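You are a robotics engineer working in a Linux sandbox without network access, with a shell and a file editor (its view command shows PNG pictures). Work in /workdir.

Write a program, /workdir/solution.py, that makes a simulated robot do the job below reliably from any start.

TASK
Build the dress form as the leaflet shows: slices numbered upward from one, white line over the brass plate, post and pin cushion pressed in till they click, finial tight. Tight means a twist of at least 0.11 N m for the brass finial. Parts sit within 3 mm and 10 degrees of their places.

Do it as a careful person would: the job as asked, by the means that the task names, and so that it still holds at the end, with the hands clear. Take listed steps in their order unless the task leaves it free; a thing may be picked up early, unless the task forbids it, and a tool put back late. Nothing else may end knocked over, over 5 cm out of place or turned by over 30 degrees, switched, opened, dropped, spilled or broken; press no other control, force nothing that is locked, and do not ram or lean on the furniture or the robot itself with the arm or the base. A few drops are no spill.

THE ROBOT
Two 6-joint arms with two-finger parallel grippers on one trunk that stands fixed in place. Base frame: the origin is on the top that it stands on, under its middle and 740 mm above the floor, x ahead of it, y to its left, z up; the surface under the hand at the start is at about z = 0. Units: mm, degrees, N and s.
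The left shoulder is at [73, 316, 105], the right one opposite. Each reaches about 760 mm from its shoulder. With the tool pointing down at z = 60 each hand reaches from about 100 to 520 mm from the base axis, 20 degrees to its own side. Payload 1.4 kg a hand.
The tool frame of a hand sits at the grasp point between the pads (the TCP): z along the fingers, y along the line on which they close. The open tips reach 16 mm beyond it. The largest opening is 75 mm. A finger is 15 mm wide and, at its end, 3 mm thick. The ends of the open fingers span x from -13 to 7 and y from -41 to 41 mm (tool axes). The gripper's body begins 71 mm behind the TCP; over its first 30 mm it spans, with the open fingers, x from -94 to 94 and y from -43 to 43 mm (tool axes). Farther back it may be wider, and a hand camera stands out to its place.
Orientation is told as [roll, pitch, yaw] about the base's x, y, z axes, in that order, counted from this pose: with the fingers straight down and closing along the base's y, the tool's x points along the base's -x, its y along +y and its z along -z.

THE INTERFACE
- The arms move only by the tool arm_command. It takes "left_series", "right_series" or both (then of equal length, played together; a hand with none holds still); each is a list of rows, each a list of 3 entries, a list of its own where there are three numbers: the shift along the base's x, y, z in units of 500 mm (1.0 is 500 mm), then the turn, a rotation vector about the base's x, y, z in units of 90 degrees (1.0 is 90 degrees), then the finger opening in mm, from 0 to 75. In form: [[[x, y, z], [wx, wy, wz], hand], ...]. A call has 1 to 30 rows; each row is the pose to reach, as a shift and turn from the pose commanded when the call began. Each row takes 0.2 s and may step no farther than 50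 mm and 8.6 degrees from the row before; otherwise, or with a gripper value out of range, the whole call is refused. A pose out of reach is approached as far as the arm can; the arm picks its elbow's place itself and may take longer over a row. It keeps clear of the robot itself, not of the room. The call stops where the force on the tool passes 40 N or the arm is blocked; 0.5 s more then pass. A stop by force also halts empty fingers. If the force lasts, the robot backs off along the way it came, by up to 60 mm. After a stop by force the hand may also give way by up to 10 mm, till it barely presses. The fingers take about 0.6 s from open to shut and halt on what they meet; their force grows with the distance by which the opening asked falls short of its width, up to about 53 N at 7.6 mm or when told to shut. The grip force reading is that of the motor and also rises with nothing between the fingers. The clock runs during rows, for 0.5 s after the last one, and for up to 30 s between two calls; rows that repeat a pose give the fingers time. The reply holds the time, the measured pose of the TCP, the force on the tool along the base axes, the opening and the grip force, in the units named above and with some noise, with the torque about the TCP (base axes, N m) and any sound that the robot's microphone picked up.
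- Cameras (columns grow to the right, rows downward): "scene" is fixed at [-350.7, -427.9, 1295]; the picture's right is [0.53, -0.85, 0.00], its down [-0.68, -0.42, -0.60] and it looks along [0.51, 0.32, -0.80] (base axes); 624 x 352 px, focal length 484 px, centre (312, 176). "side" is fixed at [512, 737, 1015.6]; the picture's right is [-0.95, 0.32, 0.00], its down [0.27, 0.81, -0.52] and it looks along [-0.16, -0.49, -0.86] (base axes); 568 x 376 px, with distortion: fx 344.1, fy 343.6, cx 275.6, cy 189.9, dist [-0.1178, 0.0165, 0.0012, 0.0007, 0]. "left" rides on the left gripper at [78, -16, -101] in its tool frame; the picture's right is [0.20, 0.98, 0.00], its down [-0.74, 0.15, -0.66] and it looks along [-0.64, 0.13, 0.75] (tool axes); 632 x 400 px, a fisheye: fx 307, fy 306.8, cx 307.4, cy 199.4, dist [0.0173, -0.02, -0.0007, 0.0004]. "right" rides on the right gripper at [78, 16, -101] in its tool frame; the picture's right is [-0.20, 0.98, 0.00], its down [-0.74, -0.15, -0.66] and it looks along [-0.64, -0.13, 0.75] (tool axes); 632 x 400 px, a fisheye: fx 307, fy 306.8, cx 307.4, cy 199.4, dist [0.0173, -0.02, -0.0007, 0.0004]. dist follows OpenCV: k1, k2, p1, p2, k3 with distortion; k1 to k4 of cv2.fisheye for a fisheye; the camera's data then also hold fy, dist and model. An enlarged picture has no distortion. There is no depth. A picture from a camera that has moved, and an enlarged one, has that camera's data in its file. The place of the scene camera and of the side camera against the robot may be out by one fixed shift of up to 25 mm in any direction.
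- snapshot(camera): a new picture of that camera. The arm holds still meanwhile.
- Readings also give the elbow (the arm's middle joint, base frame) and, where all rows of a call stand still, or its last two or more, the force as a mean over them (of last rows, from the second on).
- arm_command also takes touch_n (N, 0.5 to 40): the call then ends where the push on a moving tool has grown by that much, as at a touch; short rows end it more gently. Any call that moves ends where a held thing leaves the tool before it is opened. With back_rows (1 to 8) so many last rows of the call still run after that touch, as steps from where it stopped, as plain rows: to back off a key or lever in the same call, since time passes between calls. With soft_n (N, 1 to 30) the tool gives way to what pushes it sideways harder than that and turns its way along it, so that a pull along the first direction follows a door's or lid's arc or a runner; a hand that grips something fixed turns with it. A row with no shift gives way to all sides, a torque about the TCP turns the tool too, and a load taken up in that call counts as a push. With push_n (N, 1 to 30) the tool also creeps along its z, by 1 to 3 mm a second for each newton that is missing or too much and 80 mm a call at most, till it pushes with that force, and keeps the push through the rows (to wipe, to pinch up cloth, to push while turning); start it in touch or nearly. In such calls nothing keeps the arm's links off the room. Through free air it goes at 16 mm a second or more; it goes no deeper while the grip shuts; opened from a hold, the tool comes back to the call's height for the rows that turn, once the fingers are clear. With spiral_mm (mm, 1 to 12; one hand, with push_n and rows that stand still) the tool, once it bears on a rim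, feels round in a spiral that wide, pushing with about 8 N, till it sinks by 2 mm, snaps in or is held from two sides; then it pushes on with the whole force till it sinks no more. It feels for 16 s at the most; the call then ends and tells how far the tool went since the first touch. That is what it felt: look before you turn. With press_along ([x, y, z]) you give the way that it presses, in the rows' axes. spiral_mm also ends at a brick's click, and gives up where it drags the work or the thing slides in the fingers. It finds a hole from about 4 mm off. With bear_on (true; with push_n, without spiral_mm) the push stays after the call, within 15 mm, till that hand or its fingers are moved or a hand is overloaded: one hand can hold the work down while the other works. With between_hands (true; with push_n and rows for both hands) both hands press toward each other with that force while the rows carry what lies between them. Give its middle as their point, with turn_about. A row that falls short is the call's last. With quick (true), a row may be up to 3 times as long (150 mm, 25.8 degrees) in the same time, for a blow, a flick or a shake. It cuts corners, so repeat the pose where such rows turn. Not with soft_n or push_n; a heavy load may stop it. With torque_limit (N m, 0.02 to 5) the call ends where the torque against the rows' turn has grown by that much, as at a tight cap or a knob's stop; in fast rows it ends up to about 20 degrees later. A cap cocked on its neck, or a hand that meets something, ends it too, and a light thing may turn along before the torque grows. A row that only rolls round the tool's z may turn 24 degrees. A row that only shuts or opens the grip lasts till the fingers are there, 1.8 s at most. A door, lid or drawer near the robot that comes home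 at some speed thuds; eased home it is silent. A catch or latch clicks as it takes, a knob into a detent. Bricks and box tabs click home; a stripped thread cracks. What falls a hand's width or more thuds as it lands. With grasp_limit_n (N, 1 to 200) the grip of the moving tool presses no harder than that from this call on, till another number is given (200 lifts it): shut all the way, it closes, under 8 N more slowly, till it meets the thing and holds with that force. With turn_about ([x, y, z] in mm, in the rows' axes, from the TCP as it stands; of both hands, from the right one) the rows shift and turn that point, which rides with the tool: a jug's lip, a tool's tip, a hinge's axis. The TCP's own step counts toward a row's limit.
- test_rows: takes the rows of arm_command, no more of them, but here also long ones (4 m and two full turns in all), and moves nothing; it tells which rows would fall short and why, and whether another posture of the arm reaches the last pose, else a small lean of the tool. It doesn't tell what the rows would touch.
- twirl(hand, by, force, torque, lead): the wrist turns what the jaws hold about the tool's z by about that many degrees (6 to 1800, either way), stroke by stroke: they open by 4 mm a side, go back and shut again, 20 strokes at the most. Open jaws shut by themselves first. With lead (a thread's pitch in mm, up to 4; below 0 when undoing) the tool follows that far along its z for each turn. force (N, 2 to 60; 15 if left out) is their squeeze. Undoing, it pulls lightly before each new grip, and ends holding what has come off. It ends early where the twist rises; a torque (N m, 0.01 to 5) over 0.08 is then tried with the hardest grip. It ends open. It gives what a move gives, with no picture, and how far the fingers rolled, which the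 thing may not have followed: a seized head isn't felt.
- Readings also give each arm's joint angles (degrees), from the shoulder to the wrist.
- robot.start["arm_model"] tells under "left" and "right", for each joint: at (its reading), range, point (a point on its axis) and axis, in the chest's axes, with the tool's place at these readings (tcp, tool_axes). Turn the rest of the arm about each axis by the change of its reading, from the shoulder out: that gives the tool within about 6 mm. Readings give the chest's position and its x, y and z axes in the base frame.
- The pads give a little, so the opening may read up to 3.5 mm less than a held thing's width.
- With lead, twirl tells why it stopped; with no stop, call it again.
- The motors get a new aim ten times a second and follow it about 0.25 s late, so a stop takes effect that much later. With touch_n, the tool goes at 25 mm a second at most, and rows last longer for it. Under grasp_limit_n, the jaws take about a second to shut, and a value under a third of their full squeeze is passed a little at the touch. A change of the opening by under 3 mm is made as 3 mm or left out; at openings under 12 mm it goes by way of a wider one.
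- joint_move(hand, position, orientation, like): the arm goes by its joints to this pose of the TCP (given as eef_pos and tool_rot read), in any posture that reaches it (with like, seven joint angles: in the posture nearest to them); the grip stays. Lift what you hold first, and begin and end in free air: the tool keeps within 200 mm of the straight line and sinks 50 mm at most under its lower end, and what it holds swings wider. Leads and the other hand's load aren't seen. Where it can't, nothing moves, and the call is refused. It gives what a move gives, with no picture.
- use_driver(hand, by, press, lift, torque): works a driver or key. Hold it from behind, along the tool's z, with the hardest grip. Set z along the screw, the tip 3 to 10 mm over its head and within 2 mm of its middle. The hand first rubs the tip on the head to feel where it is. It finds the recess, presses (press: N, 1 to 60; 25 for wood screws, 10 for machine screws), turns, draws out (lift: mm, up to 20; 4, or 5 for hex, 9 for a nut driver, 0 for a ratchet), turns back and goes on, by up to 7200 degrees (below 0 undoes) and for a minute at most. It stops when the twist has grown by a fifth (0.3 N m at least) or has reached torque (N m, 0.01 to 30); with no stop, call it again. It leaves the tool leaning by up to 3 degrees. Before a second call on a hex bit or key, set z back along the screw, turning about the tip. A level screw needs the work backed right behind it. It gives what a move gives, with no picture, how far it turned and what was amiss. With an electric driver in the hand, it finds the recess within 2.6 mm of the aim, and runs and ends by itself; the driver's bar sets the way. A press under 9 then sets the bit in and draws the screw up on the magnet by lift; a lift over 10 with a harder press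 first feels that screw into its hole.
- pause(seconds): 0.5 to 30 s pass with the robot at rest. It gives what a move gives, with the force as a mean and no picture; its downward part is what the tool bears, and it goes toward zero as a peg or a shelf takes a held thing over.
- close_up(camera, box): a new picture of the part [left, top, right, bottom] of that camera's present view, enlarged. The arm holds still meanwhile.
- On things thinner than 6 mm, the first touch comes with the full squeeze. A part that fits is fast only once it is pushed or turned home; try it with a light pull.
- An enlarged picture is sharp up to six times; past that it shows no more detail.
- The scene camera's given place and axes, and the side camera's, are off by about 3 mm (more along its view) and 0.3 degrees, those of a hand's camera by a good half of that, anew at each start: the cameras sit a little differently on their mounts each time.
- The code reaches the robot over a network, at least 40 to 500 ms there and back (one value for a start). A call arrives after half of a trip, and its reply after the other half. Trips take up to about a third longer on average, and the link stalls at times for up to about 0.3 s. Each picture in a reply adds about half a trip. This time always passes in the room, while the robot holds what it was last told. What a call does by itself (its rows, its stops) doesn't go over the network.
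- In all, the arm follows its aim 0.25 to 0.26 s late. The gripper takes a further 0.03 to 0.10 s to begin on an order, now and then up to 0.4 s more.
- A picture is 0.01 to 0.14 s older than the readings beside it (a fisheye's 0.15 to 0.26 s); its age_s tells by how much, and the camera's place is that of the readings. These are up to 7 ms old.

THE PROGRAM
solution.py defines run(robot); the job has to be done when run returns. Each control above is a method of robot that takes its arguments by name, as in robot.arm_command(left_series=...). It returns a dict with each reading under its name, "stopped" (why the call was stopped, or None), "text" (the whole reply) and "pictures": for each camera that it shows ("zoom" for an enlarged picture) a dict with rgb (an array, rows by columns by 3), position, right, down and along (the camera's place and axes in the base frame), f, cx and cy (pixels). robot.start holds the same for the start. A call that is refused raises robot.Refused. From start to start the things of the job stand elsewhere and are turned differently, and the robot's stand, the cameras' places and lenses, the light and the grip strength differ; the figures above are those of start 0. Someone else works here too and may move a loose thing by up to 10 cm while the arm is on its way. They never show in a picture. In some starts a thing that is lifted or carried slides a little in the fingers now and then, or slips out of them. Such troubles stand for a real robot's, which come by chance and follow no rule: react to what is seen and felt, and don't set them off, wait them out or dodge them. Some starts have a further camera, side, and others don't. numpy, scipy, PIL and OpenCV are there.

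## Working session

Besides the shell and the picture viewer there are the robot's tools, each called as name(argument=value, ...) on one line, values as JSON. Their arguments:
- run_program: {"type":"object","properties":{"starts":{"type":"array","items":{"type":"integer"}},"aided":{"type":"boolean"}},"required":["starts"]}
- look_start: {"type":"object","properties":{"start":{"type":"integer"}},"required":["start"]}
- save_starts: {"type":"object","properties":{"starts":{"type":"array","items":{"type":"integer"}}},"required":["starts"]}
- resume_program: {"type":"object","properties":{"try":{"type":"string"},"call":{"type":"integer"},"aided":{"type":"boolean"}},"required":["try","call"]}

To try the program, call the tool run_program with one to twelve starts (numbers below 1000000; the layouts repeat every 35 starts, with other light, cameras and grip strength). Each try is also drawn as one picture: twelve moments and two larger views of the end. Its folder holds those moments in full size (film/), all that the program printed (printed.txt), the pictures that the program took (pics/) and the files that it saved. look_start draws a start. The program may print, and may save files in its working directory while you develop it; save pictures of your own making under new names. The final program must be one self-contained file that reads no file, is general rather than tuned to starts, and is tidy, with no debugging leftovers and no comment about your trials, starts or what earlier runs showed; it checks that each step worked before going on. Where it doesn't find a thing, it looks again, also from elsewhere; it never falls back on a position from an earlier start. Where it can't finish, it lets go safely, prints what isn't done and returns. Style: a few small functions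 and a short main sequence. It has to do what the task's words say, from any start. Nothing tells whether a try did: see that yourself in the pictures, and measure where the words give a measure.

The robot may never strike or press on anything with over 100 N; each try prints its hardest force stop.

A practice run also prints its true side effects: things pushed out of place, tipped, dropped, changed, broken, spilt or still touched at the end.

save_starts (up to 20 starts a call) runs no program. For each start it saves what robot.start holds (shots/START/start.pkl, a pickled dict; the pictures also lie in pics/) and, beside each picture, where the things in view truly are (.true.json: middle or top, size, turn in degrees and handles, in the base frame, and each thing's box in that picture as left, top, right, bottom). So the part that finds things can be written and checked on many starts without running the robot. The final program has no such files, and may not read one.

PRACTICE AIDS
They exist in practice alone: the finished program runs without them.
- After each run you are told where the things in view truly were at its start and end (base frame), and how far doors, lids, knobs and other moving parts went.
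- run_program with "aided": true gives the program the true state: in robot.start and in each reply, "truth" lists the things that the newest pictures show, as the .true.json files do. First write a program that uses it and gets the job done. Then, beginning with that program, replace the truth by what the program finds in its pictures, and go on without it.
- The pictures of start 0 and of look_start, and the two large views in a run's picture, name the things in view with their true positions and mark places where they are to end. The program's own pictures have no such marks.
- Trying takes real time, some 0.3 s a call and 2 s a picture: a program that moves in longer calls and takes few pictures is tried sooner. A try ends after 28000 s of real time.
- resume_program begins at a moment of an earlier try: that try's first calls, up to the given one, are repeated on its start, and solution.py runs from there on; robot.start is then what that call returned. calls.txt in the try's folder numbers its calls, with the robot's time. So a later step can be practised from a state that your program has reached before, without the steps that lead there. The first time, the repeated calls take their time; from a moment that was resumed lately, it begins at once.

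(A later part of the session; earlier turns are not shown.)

```bash
cd /workdir && ls -la . src dev && wc -l src/*.py dev/*.py
```

```text
.:
total 296
drwxr-xr-x 11 agent agent  4096 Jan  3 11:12 .
drwxr-xr-x 22 root  root   4096 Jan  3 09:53 ..
drwxr-xr-x  2 agent agent  4096 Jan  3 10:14 __pycache__
-rw-r--r--  1 agent agent  1902 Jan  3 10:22 ba.py
-rw-r--r--  1 agent agent   294 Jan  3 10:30 build.py
drwxr-xr-x  2 agent agent  4096 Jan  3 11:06 data
drwxr-xr-x  2 agent agent  4096 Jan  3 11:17 dev
-rw-r--r--  1 agent agent  3915 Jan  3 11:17 devlib.py
-rw-r--r--  1 agent agent  2138 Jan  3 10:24 fitm.py
-rw-r--r--  1 agent agent  3252 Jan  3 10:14 kin.py
-rw-r--r--  1 agent agent 73683 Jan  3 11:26 lib.py
-rw-r--r--  1 agent agent  3119 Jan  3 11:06 meas.py
-rw-r--r--  1 agent agent  1329 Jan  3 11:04 meas2.py
-rw-r--r--  1 agent agent  2135 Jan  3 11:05 meas3.py
-rw-r--r--  1 agent agent   975 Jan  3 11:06 meas4.py
-rw-r--r--  1 agent agent  2042 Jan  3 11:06 meas5.py
-rw-r--r--  1 agent agent   843 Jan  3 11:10 meas6.py
-rw-r--r--  1 agent agent  2604 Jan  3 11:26 mock.py
-rw-r--r--  1 agent agent   640 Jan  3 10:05 mont.py
drwxr-xr-x  2 agent agent  4096 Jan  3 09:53 pics
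drwxr-xr-x 24 agent agent  4096 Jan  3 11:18 runs
-rw-r--r--  1 agent agent  2793 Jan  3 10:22 sfm.py
drwxr-xr-x 22 agent agent  4096 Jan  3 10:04 shots
-rw-r--r--  1 agent agent 76779 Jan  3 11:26 solution.py
drwxr-xr-x  2 agent agent  4096 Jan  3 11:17 src
drwxr-xr-x  3 agent agent  4096 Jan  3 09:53 start0
-rw-r--r--  1 agent agent  1075 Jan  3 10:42 t1.py
-rw-r--r--  1 agent agent   854 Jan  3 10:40 t2.py
-rw-r--r--  1 agent agent  1964 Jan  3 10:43 t3.py
-rw-r--r--  1 agent agent   403 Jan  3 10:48 t4.py
-rw-r--r--  1 agent agent   418 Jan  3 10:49 t5.py
-rw-r--r--  1 agent agent   417 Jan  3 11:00 t6.py
-rw-r--r--  1 agent agent   742 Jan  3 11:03 t7.py
-rw-r--r--  1 agent agent  1826 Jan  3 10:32 t_cov.py
-rw-r--r--  1 agent agent   356 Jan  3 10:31 t_survey.py
-rw-r--r--  1 agent agent   307 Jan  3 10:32 truth.py
drwxr-xr-x  2 agent agent  4096 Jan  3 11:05 v

dev:
total 44
drwxr-xr-x  2 agent agent 4096 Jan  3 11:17 .
drwxr-xr-x 11 agent agent 4096 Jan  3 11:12 ..
-rw-r--r--  1 agent agent 2478 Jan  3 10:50 close.py
-rw-r--r--  1 agent agent 2116 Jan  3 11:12 e1.py
-rw-r--r--  1 agent agent  180 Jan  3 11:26 e2.py
-rw-r--r--  1 agent agent  643 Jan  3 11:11 old_survey.txt
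-rw-r--r--  1 agent agent 1352 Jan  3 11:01 probe.py
-rw-r--r--  1 agent agent  418 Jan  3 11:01 resume0.py
-rw-r--r--  1 agent agent  642 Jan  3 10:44 survey.py
-rw-r--r--  1 agent agent 1332 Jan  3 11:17 trace.py
-rw-r--r--  1 agent agent 1582 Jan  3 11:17 w0.py

src:
total 100
drwxr-xr-x  2 agent agent  4096 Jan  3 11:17 .
drwxr-xr-x 11 agent agent  4096 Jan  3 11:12 ..
-rw-r--r--  1 agent agent  6024 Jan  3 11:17 a_geom.py
-rw-r--r--  1 agent agent  5114 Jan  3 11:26 b_pic.py
-rw-r--r--  1 agent agent 14733 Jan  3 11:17 c_arm.py
-rw-r--r--  1 agent agent  7941 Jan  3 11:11 d_cal.py
-rw-r--r--  1 agent agent 10018 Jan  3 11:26 e_fit.py
-rw-r--r--  1 agent agent  5526 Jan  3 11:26 f_things.py
-rw-r--r--  1 agent agent  2672 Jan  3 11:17 g_bench.py
-rw-r--r--  1 agent agent  9008 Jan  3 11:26 i_handle.py
-rw-r--r--  1 agent agent 12647 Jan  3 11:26 j_job.py
  175 src/a_geom.py
  103 src/b_pic.py
  304 src/c_arm.py
  132 src/d_cal.py
  180 src/e_fit.py
  114 src/f_things.py
   57 src/g_bench.py
  184 src/i_handle.py
  250 src/j_job.py
   38 dev/close.py
   51 dev/e1.py
    7 dev/e2.py
   28 dev/probe.py
   11 dev/resume0.py
   13 dev/survey.py
   29 dev/trace.py
   23 dev/w0.py
 1699 total
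```

```bash
cd /workdir && cat src/a_geom.py src/b_pic.py src/c_arm.py
```

```text
"""Builds the dress form with the two arms and their hand cameras.

Lengths are in mm, angles in degrees, poses are 4 x 4 matrices in the base frame.
"""
import copy
import itertools
from dataclasses import dataclass, field

import cv2
import numpy as np
from scipy import ndimage
from scipy.linalg import block_diag
from scipy.spatial import cKDTree
from scipy.spatial.transform import Rotation

UP = np.array([0.0, 0.0, 1.0])
DOWN = np.diag([-1.0, 1.0, -1.0])


class Failed(Exception):
    """A step did not work."""


# ---------------------------------------------------------------- geometry

def rot(vector):
    return Rotation.from_rotvec(np.array(vector, float), degrees=True).as_matrix()


def rotvec(matrix):
    return Rotation.from_matrix(matrix[..., :3, :3]).as_rotvec(degrees=True)


def frame(axes=np.eye(3), at=(0, 0, 0)):
    axes, at = np.asarray(axes, float), np.asarray(at, float)
    pose = np.zeros(np.broadcast_shapes(axes.shape[:-2], at.shape[:-1]) + (4, 4))
    pose[..., :3, :3], pose[..., :3, 3], pose[..., 3, 3] = axes, at, 1
    return pose


def inv(pose):
    return np.linalg.inv(pose)


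def apply(pose, points):
    return np.asarray(points, float) @ np.swapaxes(pose[..., :3, :3], -1, -2) + (
        pose[..., None, :3, 3] if pose.ndim > 2 else pose[:3, 3])


def shifted(pose, by):
    return frame(at=by) @ pose


def turned(pose, vector, about):
    return frame(rot(vector), about) @ frame(at=-np.asarray(about, float)) @ pose


def norm(v):
    return np.linalg.norm(v, axis=-1)


def unit(v):
    return v / (norm(v)[..., None] + 1e-12)


def wrap(angle, period=360):
    return (angle + period / 2) % period - period / 2


def heading(v):
    return np.degrees(np.arctan2(v[..., 1], v[..., 0]))


def toward(angle):
    a = np.radians(angle)
    return np.stack([np.cos(a), np.sin(a), 0 * a], -1)


def lean(pose):
    return np.degrees(np.arccos(np.clip(pose[2, 2], -1, 1)))


def apart(a, b):
    """Distance and angle between poses."""
    cosine = ((a[..., :3, :3] * b[..., :3, :3]).sum((-1, -2)) - 1) / 2
    return norm(a[..., :3, 3] - b[..., :3, 3]), np.degrees(np.arccos(np.clip(cosine, -1, 1)))


def flat(at, yaw=0.0):
    return frame(rot(UP * yaw), at)


def tool(at, azimuth, tilt=0.0, spin=0.0):
    """Hand pose whose fingers lean from straight down toward the azimuth; the camera trails them."""
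    return frame(rot(UP * azimuth) @ rot([0, -tilt, 0]) @ rot(UP * spin) @ DOWN, at)


def between(a, b, step=20.0, turn=6.0):
    """Poses along the straight way from a (left out) to b."""
    distance, angle = apart(a, b)
    count = int(max(distance / step, angle / turn)) + 1
    part = np.arange(1, count + 1)[:, None] / count
    return frame(rot(part * rotvec(b @ inv(a))) @ a[:3, :3], a[:3, 3] + part * (b[:3, 3] - a[:3, 3]))


def filled(corners, step):
    """Points spread over a box-like solid given by its 2 x 2 x 2 corners."""
    grid = np.array(corners, float)
    for axis in range(3):
        low, high = np.take(grid, [0], axis), np.take(grid, [1], axis)
        count = int(norm(high - low).max() / step) + 2
        grid = np.concatenate([low + (high - low) * t for t in np.linspace(0, 1, count)], axis)
    skin = np.ones(grid.shape[:3], bool)
    skin[1:-1, 1:-1, 1:-1] = False
    return grid[skin]


def box(xs, ys, zs):
    return np.array([[[(x, y, z) for z in zs] for y in ys] for x in xs], float)


# ---------------------------------------------------------------- the arm's build

SHOULDER = np.array([20.0, 0.0, 105.0])
UPPER_ARM, FOREARM, FOREARM_BEND, WRIST_LINK = 264.0, 252.2, 13.76, 74.0
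WRIST_TO_TCP = np.array([44.0, 0.0, 166.3])
JOINT_LOW = np.array([-140.0, -88, 16, -88, -88, -118])
JOINT_HIGH = np.array([140.0, 118, 175, 88, 88, 118])
JOINT_STIFFNESS = np.radians([80.0, 80, 80, 10, 10, 10])
FINGER_SECTIONS = [(16, -9, 7, 3), (6, -14, 7, 5), (-20, -36, 8, 12), (-48, -66, 10, 19),
                   (-62, -94, 11, 23), (-78, -94, 11, 23)]


def links(q, foot):
    """Shoulder, elbow, forearm end, wrist and tool pose for joint angles q."""
    q = np.asarray(q, float)
    swing = frame(rot(q[..., :1] * UP), foot)

    def pitched(angle):
        return frame(rot(angle[..., None] * [0, 1, 0]))

    shoulder = swing @ frame(at=SHOULDER) @ pitched(q[..., 1])
    elbow = shoulder @ frame(at=UP * UPPER_ARM) @ pitched(q[..., 2] - FOREARM_BEND)
    end = elbow @ frame(at=UP * FOREARM) @ pitched(q[..., 3] + FOREARM_BEND - 180)
    wrist = end @ frame(at=-UP * WRIST_LINK) @ frame(rot(q[..., 4:5] * [1, 0, 0]))
    hand = wrist @ frame(rot(q[..., 5:6] * UP) @ DOWN) @ frame(at=WRIST_TO_TCP)
    return shoulder, elbow, end, wrist, hand


def solve_joints(pose, foot):
    """Joint angles for a tool pose; nan where it is out of reach."""
    wrist = pose[..., :3, 3] - pose[..., :3, :3] @ WRIST_TO_TCP - foot
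    yaw = heading(wrist)
    m = rot(-yaw[..., None] * UP) @ pose[..., :3, :3] @ DOWN
    pitch = np.arctan2(m[..., 0, 2], m[..., 2, 2])
    out = norm(wrist[..., :2]) + WRIST_LINK * np.sin(pitch) - SHOULDER[0]
    high = wrist[..., 2] + WRIST_LINK * np.cos(pitch) - SHOULDER[2]
    cosine = (out ** 2 + high ** 2 - UPPER_ARM ** 2 - FOREARM ** 2) / (2 * UPPER_ARM * FOREARM)
    bend = np.arccos(np.where(np.abs(cosine) <= 1, cosine, np.nan))
    lift = np.arctan2(out, high) - np.arctan2(FOREARM * np.sin(bend), UPPER_ARM + FOREARM * np.cos(bend))
    bend = bend + np.radians(FOREARM_BEND)
    rest = [lift, bend, np.pi + pitch - lift - bend, np.arcsin(np.clip(-m[..., 1, 2], -1, 1)),
            np.arctan2(m[..., 1, 0], m[..., 1, 1])]
    return np.stack([yaw, *np.degrees(rest)], -1)


def finger_solids(gap):
    """Convex pieces of both fingers, in the tool frame."""
    return [np.array([[[(x, side * (gap / 2 + y), z) for y in (0, thick)] for x in (back, front)]
                      for z, back, front, thick in pair])
            for side in (-1, 1) for pair in zip(FINGER_SECTIONS, FINGER_SECTIONS[1:])]


PALM = box((-94, 12), (-45, 45), (-95, -71))
MOTOR = box((-85, -12), (-31, 31), (-195, -95))


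# ---------------------------------------------------------------- pictures

class Picture:
    """A picture of a hand camera with its lens and its calibrated pose."""

    def __init__(self, data, hand, joints, mount, gap):
        self.rgb = np.asarray(data["rgb"])
        self.hand, self.joints, self.gap = hand, joints, gap
        self.centre = np.array([data["cx"], data["cy"]]) - 0.5
        self.focal = np.array([data["f"], data.get("fy", data["f"])])
        self.lens = data["dist"] if data.get("model") == "fisheye" else None
        axes = Rotation.from_matrix(np.transpose([data["right"], data["down"], data["along"]]))
        self.read_pose = frame(axes.as_matrix(), data["position"])
        self.pose, self.mount = self.read_pose, mount
        self._free, self._smoothed = None, {}

    @property
    def eye(self):
        return self.pose[:3, 3]

    def bend(self, angle):
        return 1 + np.polyval([*self.lens[::-1], 0], angle ** 2)

    def pixels(self, local):
        if self.lens is None:
            plane = local[..., :2] / np.maximum(local[..., 2:], 1e-3)
        else:
            angle = np.minimum(np.arctan2(norm(local[..., :2]), local[..., 2]), 1.5)
            plane = unit(local[..., :2]) * (angle * self.bend(angle))[..., None]
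        return np.clip(plane * self.focal + self.centre, -9000, 9000)

    def project(self, points):
        return self.pixels(apply(inv(self.pose), points))

    def rays(self, pixels):
        """Directions in the camera's own axes."""
        plane = (np.asarray(pixels, float) - self.centre) / self.focal
        if self.lens is None:
            return unit(np.concatenate([plane, np.ones_like(plane[..., :1])], -1))
        angle = radius = norm(plane)
        for _ in range(6):
            angle = radius / self.bend(angle)
        return np.concatenate([unit(plane) * np.sin(angle)[..., None], np.cos(angle)[..., None]], -1)

    def cover(self, solids, margin=1.5):
        """Mask of the pixels within a margin (mm) of convex solids, each given by points on it."""
        mask = np.zeros(self.rgb.shape[:2], np.uint8)
        distance = max([norm(solid - self.eye).mean() for solid in solids[:1]] + [100])
        for solid in solids:
            cv2.fillConvexPoly(mask, cv2.convexHull(self.project(solid).astype(np.int32)), 1)
        return cv2.distanceTransform(1 - mask, cv2.DIST_L2, 3) <= margin * self.focal[0] / distance

    @property
    def free(self):
        """Mask of the pixels that show neither the gripper nor the lens's rim."""
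        if self._free is None:
            hand = self.pose @ inv(self.mount)
            self._free = ~self.cover([apply(hand, filled(solid, 15)) for solid in finger_solids(self.gap) + [PALM]])
            if self.lens is not None:
                grid = np.indices(self._free.shape)[::-1].transpose(1, 2, 0)
                self._free &= norm(grid - self.centre) < self.focal[0]
            self._free[[0, 1, -2, -1]] = self._free[:, [0, 1, -2, -1]] = False
        return self._free

    def without(self, solids, margin=1.5):
        """A copy in which these solids hide what is behind them."""
        other = copy.copy(self)
        other._free = self.free & ~self.cover(solids, margin)
        return other

    def shows(self, pixels):
        height, width = self.free.shape
        u, v = np.moveaxis(np.rint(pixels).astype(int), -1, 0)
        return self.free[np.clip(v, 0, height - 1), np.clip(u, 0, width - 1)]

    def colours(self, pixels, image=None):
        """Colours at an array of pixels."""
        image = self.rgb if image is None else image
        where = np.asarray(pixels, np.float32)
        rows = where if where.ndim == 3 else where.reshape(-1, 1, 2)
        found = cv2.remap(image, rows, None, cv2.INTER_LINEAR, borderMode=cv2.BORDER_REPLICATE)
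        return found.reshape(where.shape[:-1] + image.shape[2:]).astype(np.float32)

    def smoothed(self, pixels):
        """The picture on a logarithmic scale, blurred for sampling it in steps of so many pixels."""
        level = int(np.clip(round(np.log2(pixels)), 0, 4))
        if level not in self._smoothed:
            self._smoothed[level] = np.log(cv2.GaussianBlur(self.rgb.astype(np.float32), None, 0.6 * 2 ** level) + 25)
        return self._smoothed[level]

    def lines(self, pixels):
        """Edges, widened to about so many pixels, as the cosine and sine of twice their direction."""
        level = int(np.clip(round(np.log2(pixels)), 0, 4))
        if -level - 1 not in self._smoothed:
            image = self.smoothed(2 ** level / 2)
            across, down = (cv2.Sobel(image, cv2.CV_32F, *order, scale=max(1, 2 ** level / 2) / 4) for order in ((1, 0), (0, 1)))
            power = (across ** 2 + down ** 2).sum(2)
            field = np.dstack([(down ** 2 - across ** 2).sum(2), -2 * (across * down).sum(2)])
            field /= (0.5 * power + cv2.GaussianBlur(power, None, 1.5 * 2 ** level) + 0.06 ** 2)[..., None]
            self._smoothed[-level - 1] = cv2.GaussianBlur(field, None, 0.6 * 2 ** level)
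        return self._smoothed[-level - 1] * self.free[..., None]


# ---------------------------------------------------------------- one arm

OFFSET, SAG, MOUNT_TURN, MOUNT_SHIFT, FOOT_SHIFT = slice(0, 6), 6, slice(7, 10), slice(10, 13), slice(13, 16)
ERROR_SPREAD = np.array([1.5, 1.5, 1.5, 4, 4, 4, 0.3, 0.2, 0.2, 0.2, 1.5, 1.5, 2.0, 6, 4, 4])


class Arm:
    """One arm: its readings, its calibration and its elementary moves.

    Poses going in and out are true poses; the calibration turns them into readings and back.
    """

    def __init__(self, robot, name):
        self.robot, self.name, self.reply = robot, name, robot.start
        self.foot = np.array([*robot.start["arm_model"][name]["point"][0][:2], 0.0])
        self.side = np.sign(self.foot[1])
        self.errors = np.zeros(len(ERROR_SPREAD))
        self.aim, self.gap, self.load, self.held = self.reading, 75.0, None, None
        self.fisheye = Picture(robot.start["pictures"][name], name, None, None, self.gap)
        self.given_mount = inv(self.reading) @ self.fisheye.read_pose
        self.sounds = ""

    def value(self, key):
        return np.array(self.reply[f"{self.name}_{key}"], float)

    @property
    def reading(self):
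        axes = Rotation.from_euler("xyz", self.value("tool_rot"), degrees=True).as_matrix()
        return frame(axes @ DOWN, self.value("eef_pos"))

    def read_joints(self, reading):
        return solve_joints(reading, self.foot)

    @property
    def joints(self):
        yaw, lift, _, bend, pitch, swing, spin = self.value("joint angles")
        q = self.read_joints(self.reading)
        told = np.array([-self.side * yaw, lift, bend, pitch, self.side * (swing - 90), self.side * spin])
        return q if np.abs(q - told).max() < 1 else told

    def slack(self, q, errors=None):
        """True joint angles less the read ones."""
        errors = self.errors if errors is None else errors
        reach = np.sin(np.radians(q[..., 1])) + 0.6 * np.sin(np.radians(q[..., 1] + q[..., 2] - FOREARM_BEND))
        return errors[OFFSET] + errors[SAG] * reach[..., None] * np.eye(6)[1]

    def true_pose(self, q, errors=None):
        errors = self.errors if errors is None else errors
        return links(q + self.slack(q, errors), self.foot + errors[FOOT_SHIFT])[-1]

    def mount(self, errors=None):
        errors = self.errors if errors is None else errors
        return self.given_mount @ frame(rot(errors[MOUNT_TURN]), errors[MOUNT_SHIFT])

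    @property
    def pose(self):
        return self.true_pose(self.joints)

    def joints_for(self, pose, margin=2.0):
        """Joint readings at which the tool truly has this pose; nan where there are none."""
        q = solve_joints(pose, self.foot + self.errors[FOOT_SHIFT])
        q = q - self.slack(q)
        inside = np.all((q > JOINT_LOW + margin) & (q < JOINT_HIGH - margin), -1)
        return np.where(inside[..., None], q, np.nan)

    def reaches(self, poses, margin=2.0):
        return bool(np.isfinite(self.joints_for(np.asarray(poses), margin)).all())

    def play(self, joints, rest=0, **options):
        """Commands a series of joint readings. Returns why it was stopped, or None."""
        if not np.isfinite(joints).all():
            raise Failed(f"a pose is out of the {self.name} arm's reach")
        poses = list(links(np.atleast_2d(joints), self.foot)[-1])
        return self.command(poses + poses[-1:] * rest, **options)

    def command(self, readings, **options):
        while len(readings):
            size = 1
            while size < min(30, len(readings)) and apart(readings[size], self.aim)[1] < 150:
                size += 1
            part, readings = np.array(readings[:size]), readings[size:]
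            rows = [[((pose[:3, 3] - self.aim[:3, 3]) / 500).tolist(),
                     (rotvec(pose @ inv(self.aim)) / 90).tolist(), float(self.gap)] for pose in part]
            self.reply = self.robot.arm_command(**{f"{self.name}_series": rows}, **options)
            self.sounds += " ".join(line for line in self.reply["text"].splitlines() if "sound" in line)
            stopped = self.reply["stopped"] or ("it fell short" if "out of reach" in self.reply["text"] else None)
            if stopped:
                self.aim = self.reading
                return stopped
            self.aim = part[-1]
        return None

    def line(self, pose, step=15.0, rest=0, **options):
        """Moves straight to a pose."""
        start = self.true_pose(self.read_joints(self.aim))
        start = start if np.isfinite(start).all() else self.pose
        return self.play(self.joints_for(between(start, pose, step), margin=-1), rest, **options)

    def settle(self, pose, within=0.7, tries=6):
        """Comes to rest at a nearby pose in free air, making up for the joints' friction."""
        for _ in range(tries):
            distance, angle = apart(self.pose, pose)
            if distance < within and angle < within:
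                break
            self.aim = self.reading
            self.line(pose, rest=1)
        self.aim = self.reading

    def grip(self, gap, force=200):
        self.gap = gap
        self.command([self.aim] * 2, grasp_limit_n=force)
        return float(self.value("finger_gap"))

    def press(self, origin, force):
        """Sets the soft joints off from a posture so that the tool pushes down with a force and nothing else."""
        slopes = (links(origin + 0.01 * np.eye(6), self.foot)[-1][:, 2, 3] - links(origin, self.foot)[-1][2, 3]) / 0.01
        goal = origin - force * slopes * np.degrees(1e-3) / JOINT_STIFFNESS
        return self.play(joint_steps(self.read_joints(self.aim), goal, 1.0), rest=1)

    def place_camera(self, picture):
        read = links(picture.joints, self.foot)[-1]
        picture.pose = self.true_pose(picture.joints) @ self.mount() @ inv(read @ self.given_mount) @ picture.read_pose
        picture.mount = inv(self.true_pose(picture.joints)) @ picture.pose
        return picture

    def picture(self, data):
        return self.place_camera(Picture(data, self.name, self.joints, None, float(self.value("finger_gap"))))

    def snapshot(self):
        return self.picture(self.robot.snapshot(camera=self.name)["pictures"][self.name])

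    def close_up(self, point, radius):
        """An enlarged picture of what lies within a radius of a point."""
        local = apply(inv(self.pose @ self.mount()), point)
        height, width = self.fisheye.rgb.shape[:2]
        half = np.clip(self.fisheye.focal[0] * radius / norm(local), 53, 150)
        u, v = np.clip(self.fisheye.pixels(local), half, [width - half, height - half])
        corners = [int(u - half), int(v - half), int(u + half), int(v + half)]
        return self.picture(self.robot.close_up(camera=self.name, box=corners)["pictures"]["zoom"])

    def hand_solids(self, gap):
        """The hand's convex pieces, in the tool frame."""
        camera = apply(self.mount(), box((-12, 12), (-12, 12), (-24, 0)))
        stalk = np.array([box((-20, -10), (-5, 5), (-140, -130))[0], (camera[:, :, 0] + camera.mean((0, 1, 2))) / 2])
        return finger_solids(gap) + [PALM, MOTOR, camera, stalk]

    def hand_points(self, gap):
        """Points on the hand, in the tool frame."""
        return np.concatenate([filled(solid, 15 if solid is MOTOR else 9) for solid in self.hand_solids(gap)])

    def body(self, q, hand):
        """Points on the arm and on the hand for rows of joint readings, and whether the hand spares its own arm."""
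        shoulder, elbow, end, wrist, pose = links(q + self.slack(q), self.foot + self.errors[FOOT_SHIFT])
        hand = apply(pose, hand)
        beside = apply(inv(shoulder), hand)
        beside[..., 2] -= np.clip(beside[..., 2], 0, UPPER_ARM)
        post = hand - self.foot - UP * np.clip(hand[..., 2:], 0, SHOULDER[2])
        points = [apply(shoulder, UPPER_POINTS), apply(elbow, FORE_POINTS), apply(end, WRIST_POINTS), hand]
        return np.concatenate(points, -2), np.minimum(norm(beside), norm(post)).min(-1) > 55


UPPER_POINTS = filled(box((-32, 32), (-32, 32), (90, 300)), 22)
FORE_POINTS = filled(box((-55, 45), (-32, 32), (0, 280)), 22)
WRIST_POINTS = filled(box((-30, 85), (-32, 32), (-105, 0)), 22)


# ---------------------------------------------------------------- free space

class Ground:
    """Heights of everything on the table, on a grid; the arms keep above it."""

    CELL, CORNER, SHAPE = 2.0, np.array([-120.0, -900.0]), (480, 1050)
    PLACES = np.moveaxis(np.indices(SHAPE), 0, -1) * CELL + CORNER

    def __init__(self, heights=None):
        self.heights = np.zeros(self.SHAPE, np.float32) if heights is None else heights.astype(np.float32)

    @classmethod
    def cells(cls, points):
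        index = np.rint((np.asarray(points)[..., :2] - cls.CORNER) / cls.CELL).astype(int)
        return np.clip(index[..., 0], 0, cls.SHAPE[0] - 1), np.clip(index[..., 1], 0, cls.SHAPE[1] - 1)

    def at(self, points):
        return self.heights[self.cells(points)]

    def with_solid(self, points):
        """The ground with the outline of these points raised to the highest of them."""
        heights, mask = self.heights.copy(), np.zeros(self.SHAPE, np.uint8)
        cv2.fillConvexPoly(mask, cv2.convexHull(np.stack(self.cells(points)[::-1], -1).astype(np.int32)), 1)
        heights[mask > 0] = np.maximum(heights[mask > 0], np.max(np.asarray(points)[:, 2]))
        return Ground(heights)

    def with_points(self, points, radius):
        heights = np.zeros(self.SHAPE, np.float32)
        np.maximum.at(heights, self.cells(points), points[:, 2])
        return Ground(np.maximum(self.heights, Ground(heights).grown(radius).heights))

    def grown(self, radius):
        size = 2 * int(round(radius / self.CELL)) + 1
        return Ground(cv2.dilate(self.heights, cv2.getStructuringElement(cv2.MORPH_ELLIPSE, (size, size))))


class Room:
    """Tells how far an arm stays from the floor it may graze and from the things it has to avoid."""

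    MARGINS = np.array([1.5, 4, 8, 14, 22])

    def __init__(self, arm, floor, things):
        self.arm, self.floor = arm, floor
        grown = np.array([things.grown(margin).heights for margin in self.MARGINS])
        self.tops = np.where(grown > 0, grown + self.MARGINS[:, None, None], -99).astype(np.float32)

    def margins(self, q, hand):
        """Room above the floor and around things, for rows of joint readings; negative where there is none."""
        points, spared = self.arm.body(q, hand)
        rows, columns = Ground.cells(points)
        free = (points[..., 2] > self.tops[:, rows, columns]).all(-1) & spared
        return (points[..., 2] - self.floor.heights[rows, columns]).min(-1), np.where(free.T, self.MARGINS, -1).max(-1)

    def margin(self, poses, gap):
        """Room around things for poses of the hand; negative where a pose is barred."""
        q = self.arm.joints_for(np.reshape(poses, (-1, 4, 4)))
        result, hand = np.full(len(q), -1.0), self.arm.hand_points(gap)
        inside = np.flatnonzero(np.isfinite(q[:, 0]))
        for part in np.split(inside, range(100, len(inside), 100)) if len(inside) else []:
            above, around = self.margins(q[part], hand)
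            result[part] = np.where(above > -3, around, -1)
        return result.reshape(np.shape(poses)[:-2])


def joint_steps(a, b, size):
    count = int(np.max(np.abs(b - a) * [1.5, 1.3, 1.2, 0.8, 0.7, 0.6]) / size) + 1
    return a + (b - a) * np.arange(1, count + 1)[:, None] / count


def find_path(start, goal, is_free, rng):
    """Waypoints in joint space between two free postures, by two trees that grow together; or None."""
    def passes(a, b):
        return is_free(joint_steps(a, b, 2.0)).all()

    low = np.minimum(np.minimum(start, goal) - 10, [start[0] - 20, -70, 50, 20, -30, -60])
    high = np.maximum(np.maximum(start, goal) + 10, [start[0] + 20, 30, 150, 84, 30, 60])
    low, high = np.maximum(low, JOINT_LOW + 3), np.minimum(high, JOINT_HIGH - 3)
    trees = [[[start]], [[goal]]]
    path = [start, goal] if passes(start, goal) else None
    for turn in range(1500):
        if path:
            break
        grow, meet = trees[turn % 2], trees[1 - turn % 2]
        wish = rng.uniform(low, high)
        branch = min(grow, key=lambda way: norm(way[-1] - wish))
        step = branch[-1] + (wish - branch[-1]) * min(1, rng.uniform(10, 60) / norm(wish - branch[-1]))
        if passes(branch[-1], step):
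            grow.append(branch + [step])
            other = min(meet, key=lambda way: norm(way[-1] - step))
            if passes(step, other[-1]):
                path = (grow[-1] + other[::-1])[::-1 if turn % 2 else 1]
    for _ in range(30 if path and len(path) > 2 else 0):
        fine = [start] + [q for a, b in zip(path, path[1:]) for q in joint_steps(a, b, 12.0)]
        i, j = sorted(rng.choice(len(fine), 2, replace=False))
        if passes(fine[i], fine[j]):
            path = fine[:i + 1] + fine[j:]
    return path


def row_steps(path, foot):
    """Cuts a joint path into evenly long rows that the arm accepts."""
    fine = np.concatenate([path[:1]] + [joint_steps(a, b, 0.4) for a, b in zip(path, path[1:])])
    poses = links(fine, foot)[-1]
    distance, angle = apart(poses[1:], poses[:-1])
    progress = np.concatenate([[0], np.cumsum(np.maximum(distance / 36, angle / 6.8))])
    count = int(progress[-1]) + 1
    marks = np.concatenate([[0.4], np.arange(1, count), [count - 0.4, count]]) * progress[-1] / count
    return fine[np.minimum(np.searchsorted(progress, marks), len(fine) - 1)]


def travel(room, goal):
    """Moves the room's arm, with what it holds, through free air to a pose."""
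    arm = room.arm
    ends = np.array([arm.joints, arm.joints_for(goal)])
    if not np.isfinite(ends).all():
        raise Failed(f"a pose is out of the {arm.name} arm's reach")
    hand, places = arm.hand_points(max(arm.gap, float(arm.value("finger_gap")))), arm.true_pose(ends)
    hand = np.concatenate([hand, apply(arm.held, arm.load.solid)]) if arm.load else hand
    at_ends = np.minimum(*room.margins(ends, hand))
    if at_ends[1] < 0:
        raise Failed(f"no room for the {arm.name} arm")

    def is_free(q):
        distance, angle = apart(arm.true_pose(q)[:, None], places)
        needed = (at_ends - 3 + (distance + 2 * angle) / 6).min(1)
        return np.minimum(*room.margins(q, hand)) >= np.minimum(needed, most)

    for most in (22, 8):
        path = find_path(*ends, is_free, np.random.default_rng(0))
        if path:
            arm.aim = arm.reading
            stopped = arm.play(row_steps(np.array(path), arm.foot), rest=2)
            if stopped:
                raise Failed(f"the {arm.name} arm was stopped on its way: {stopped}")
            return
    raise Failed(f"no free way for the {arm.name} arm")
```

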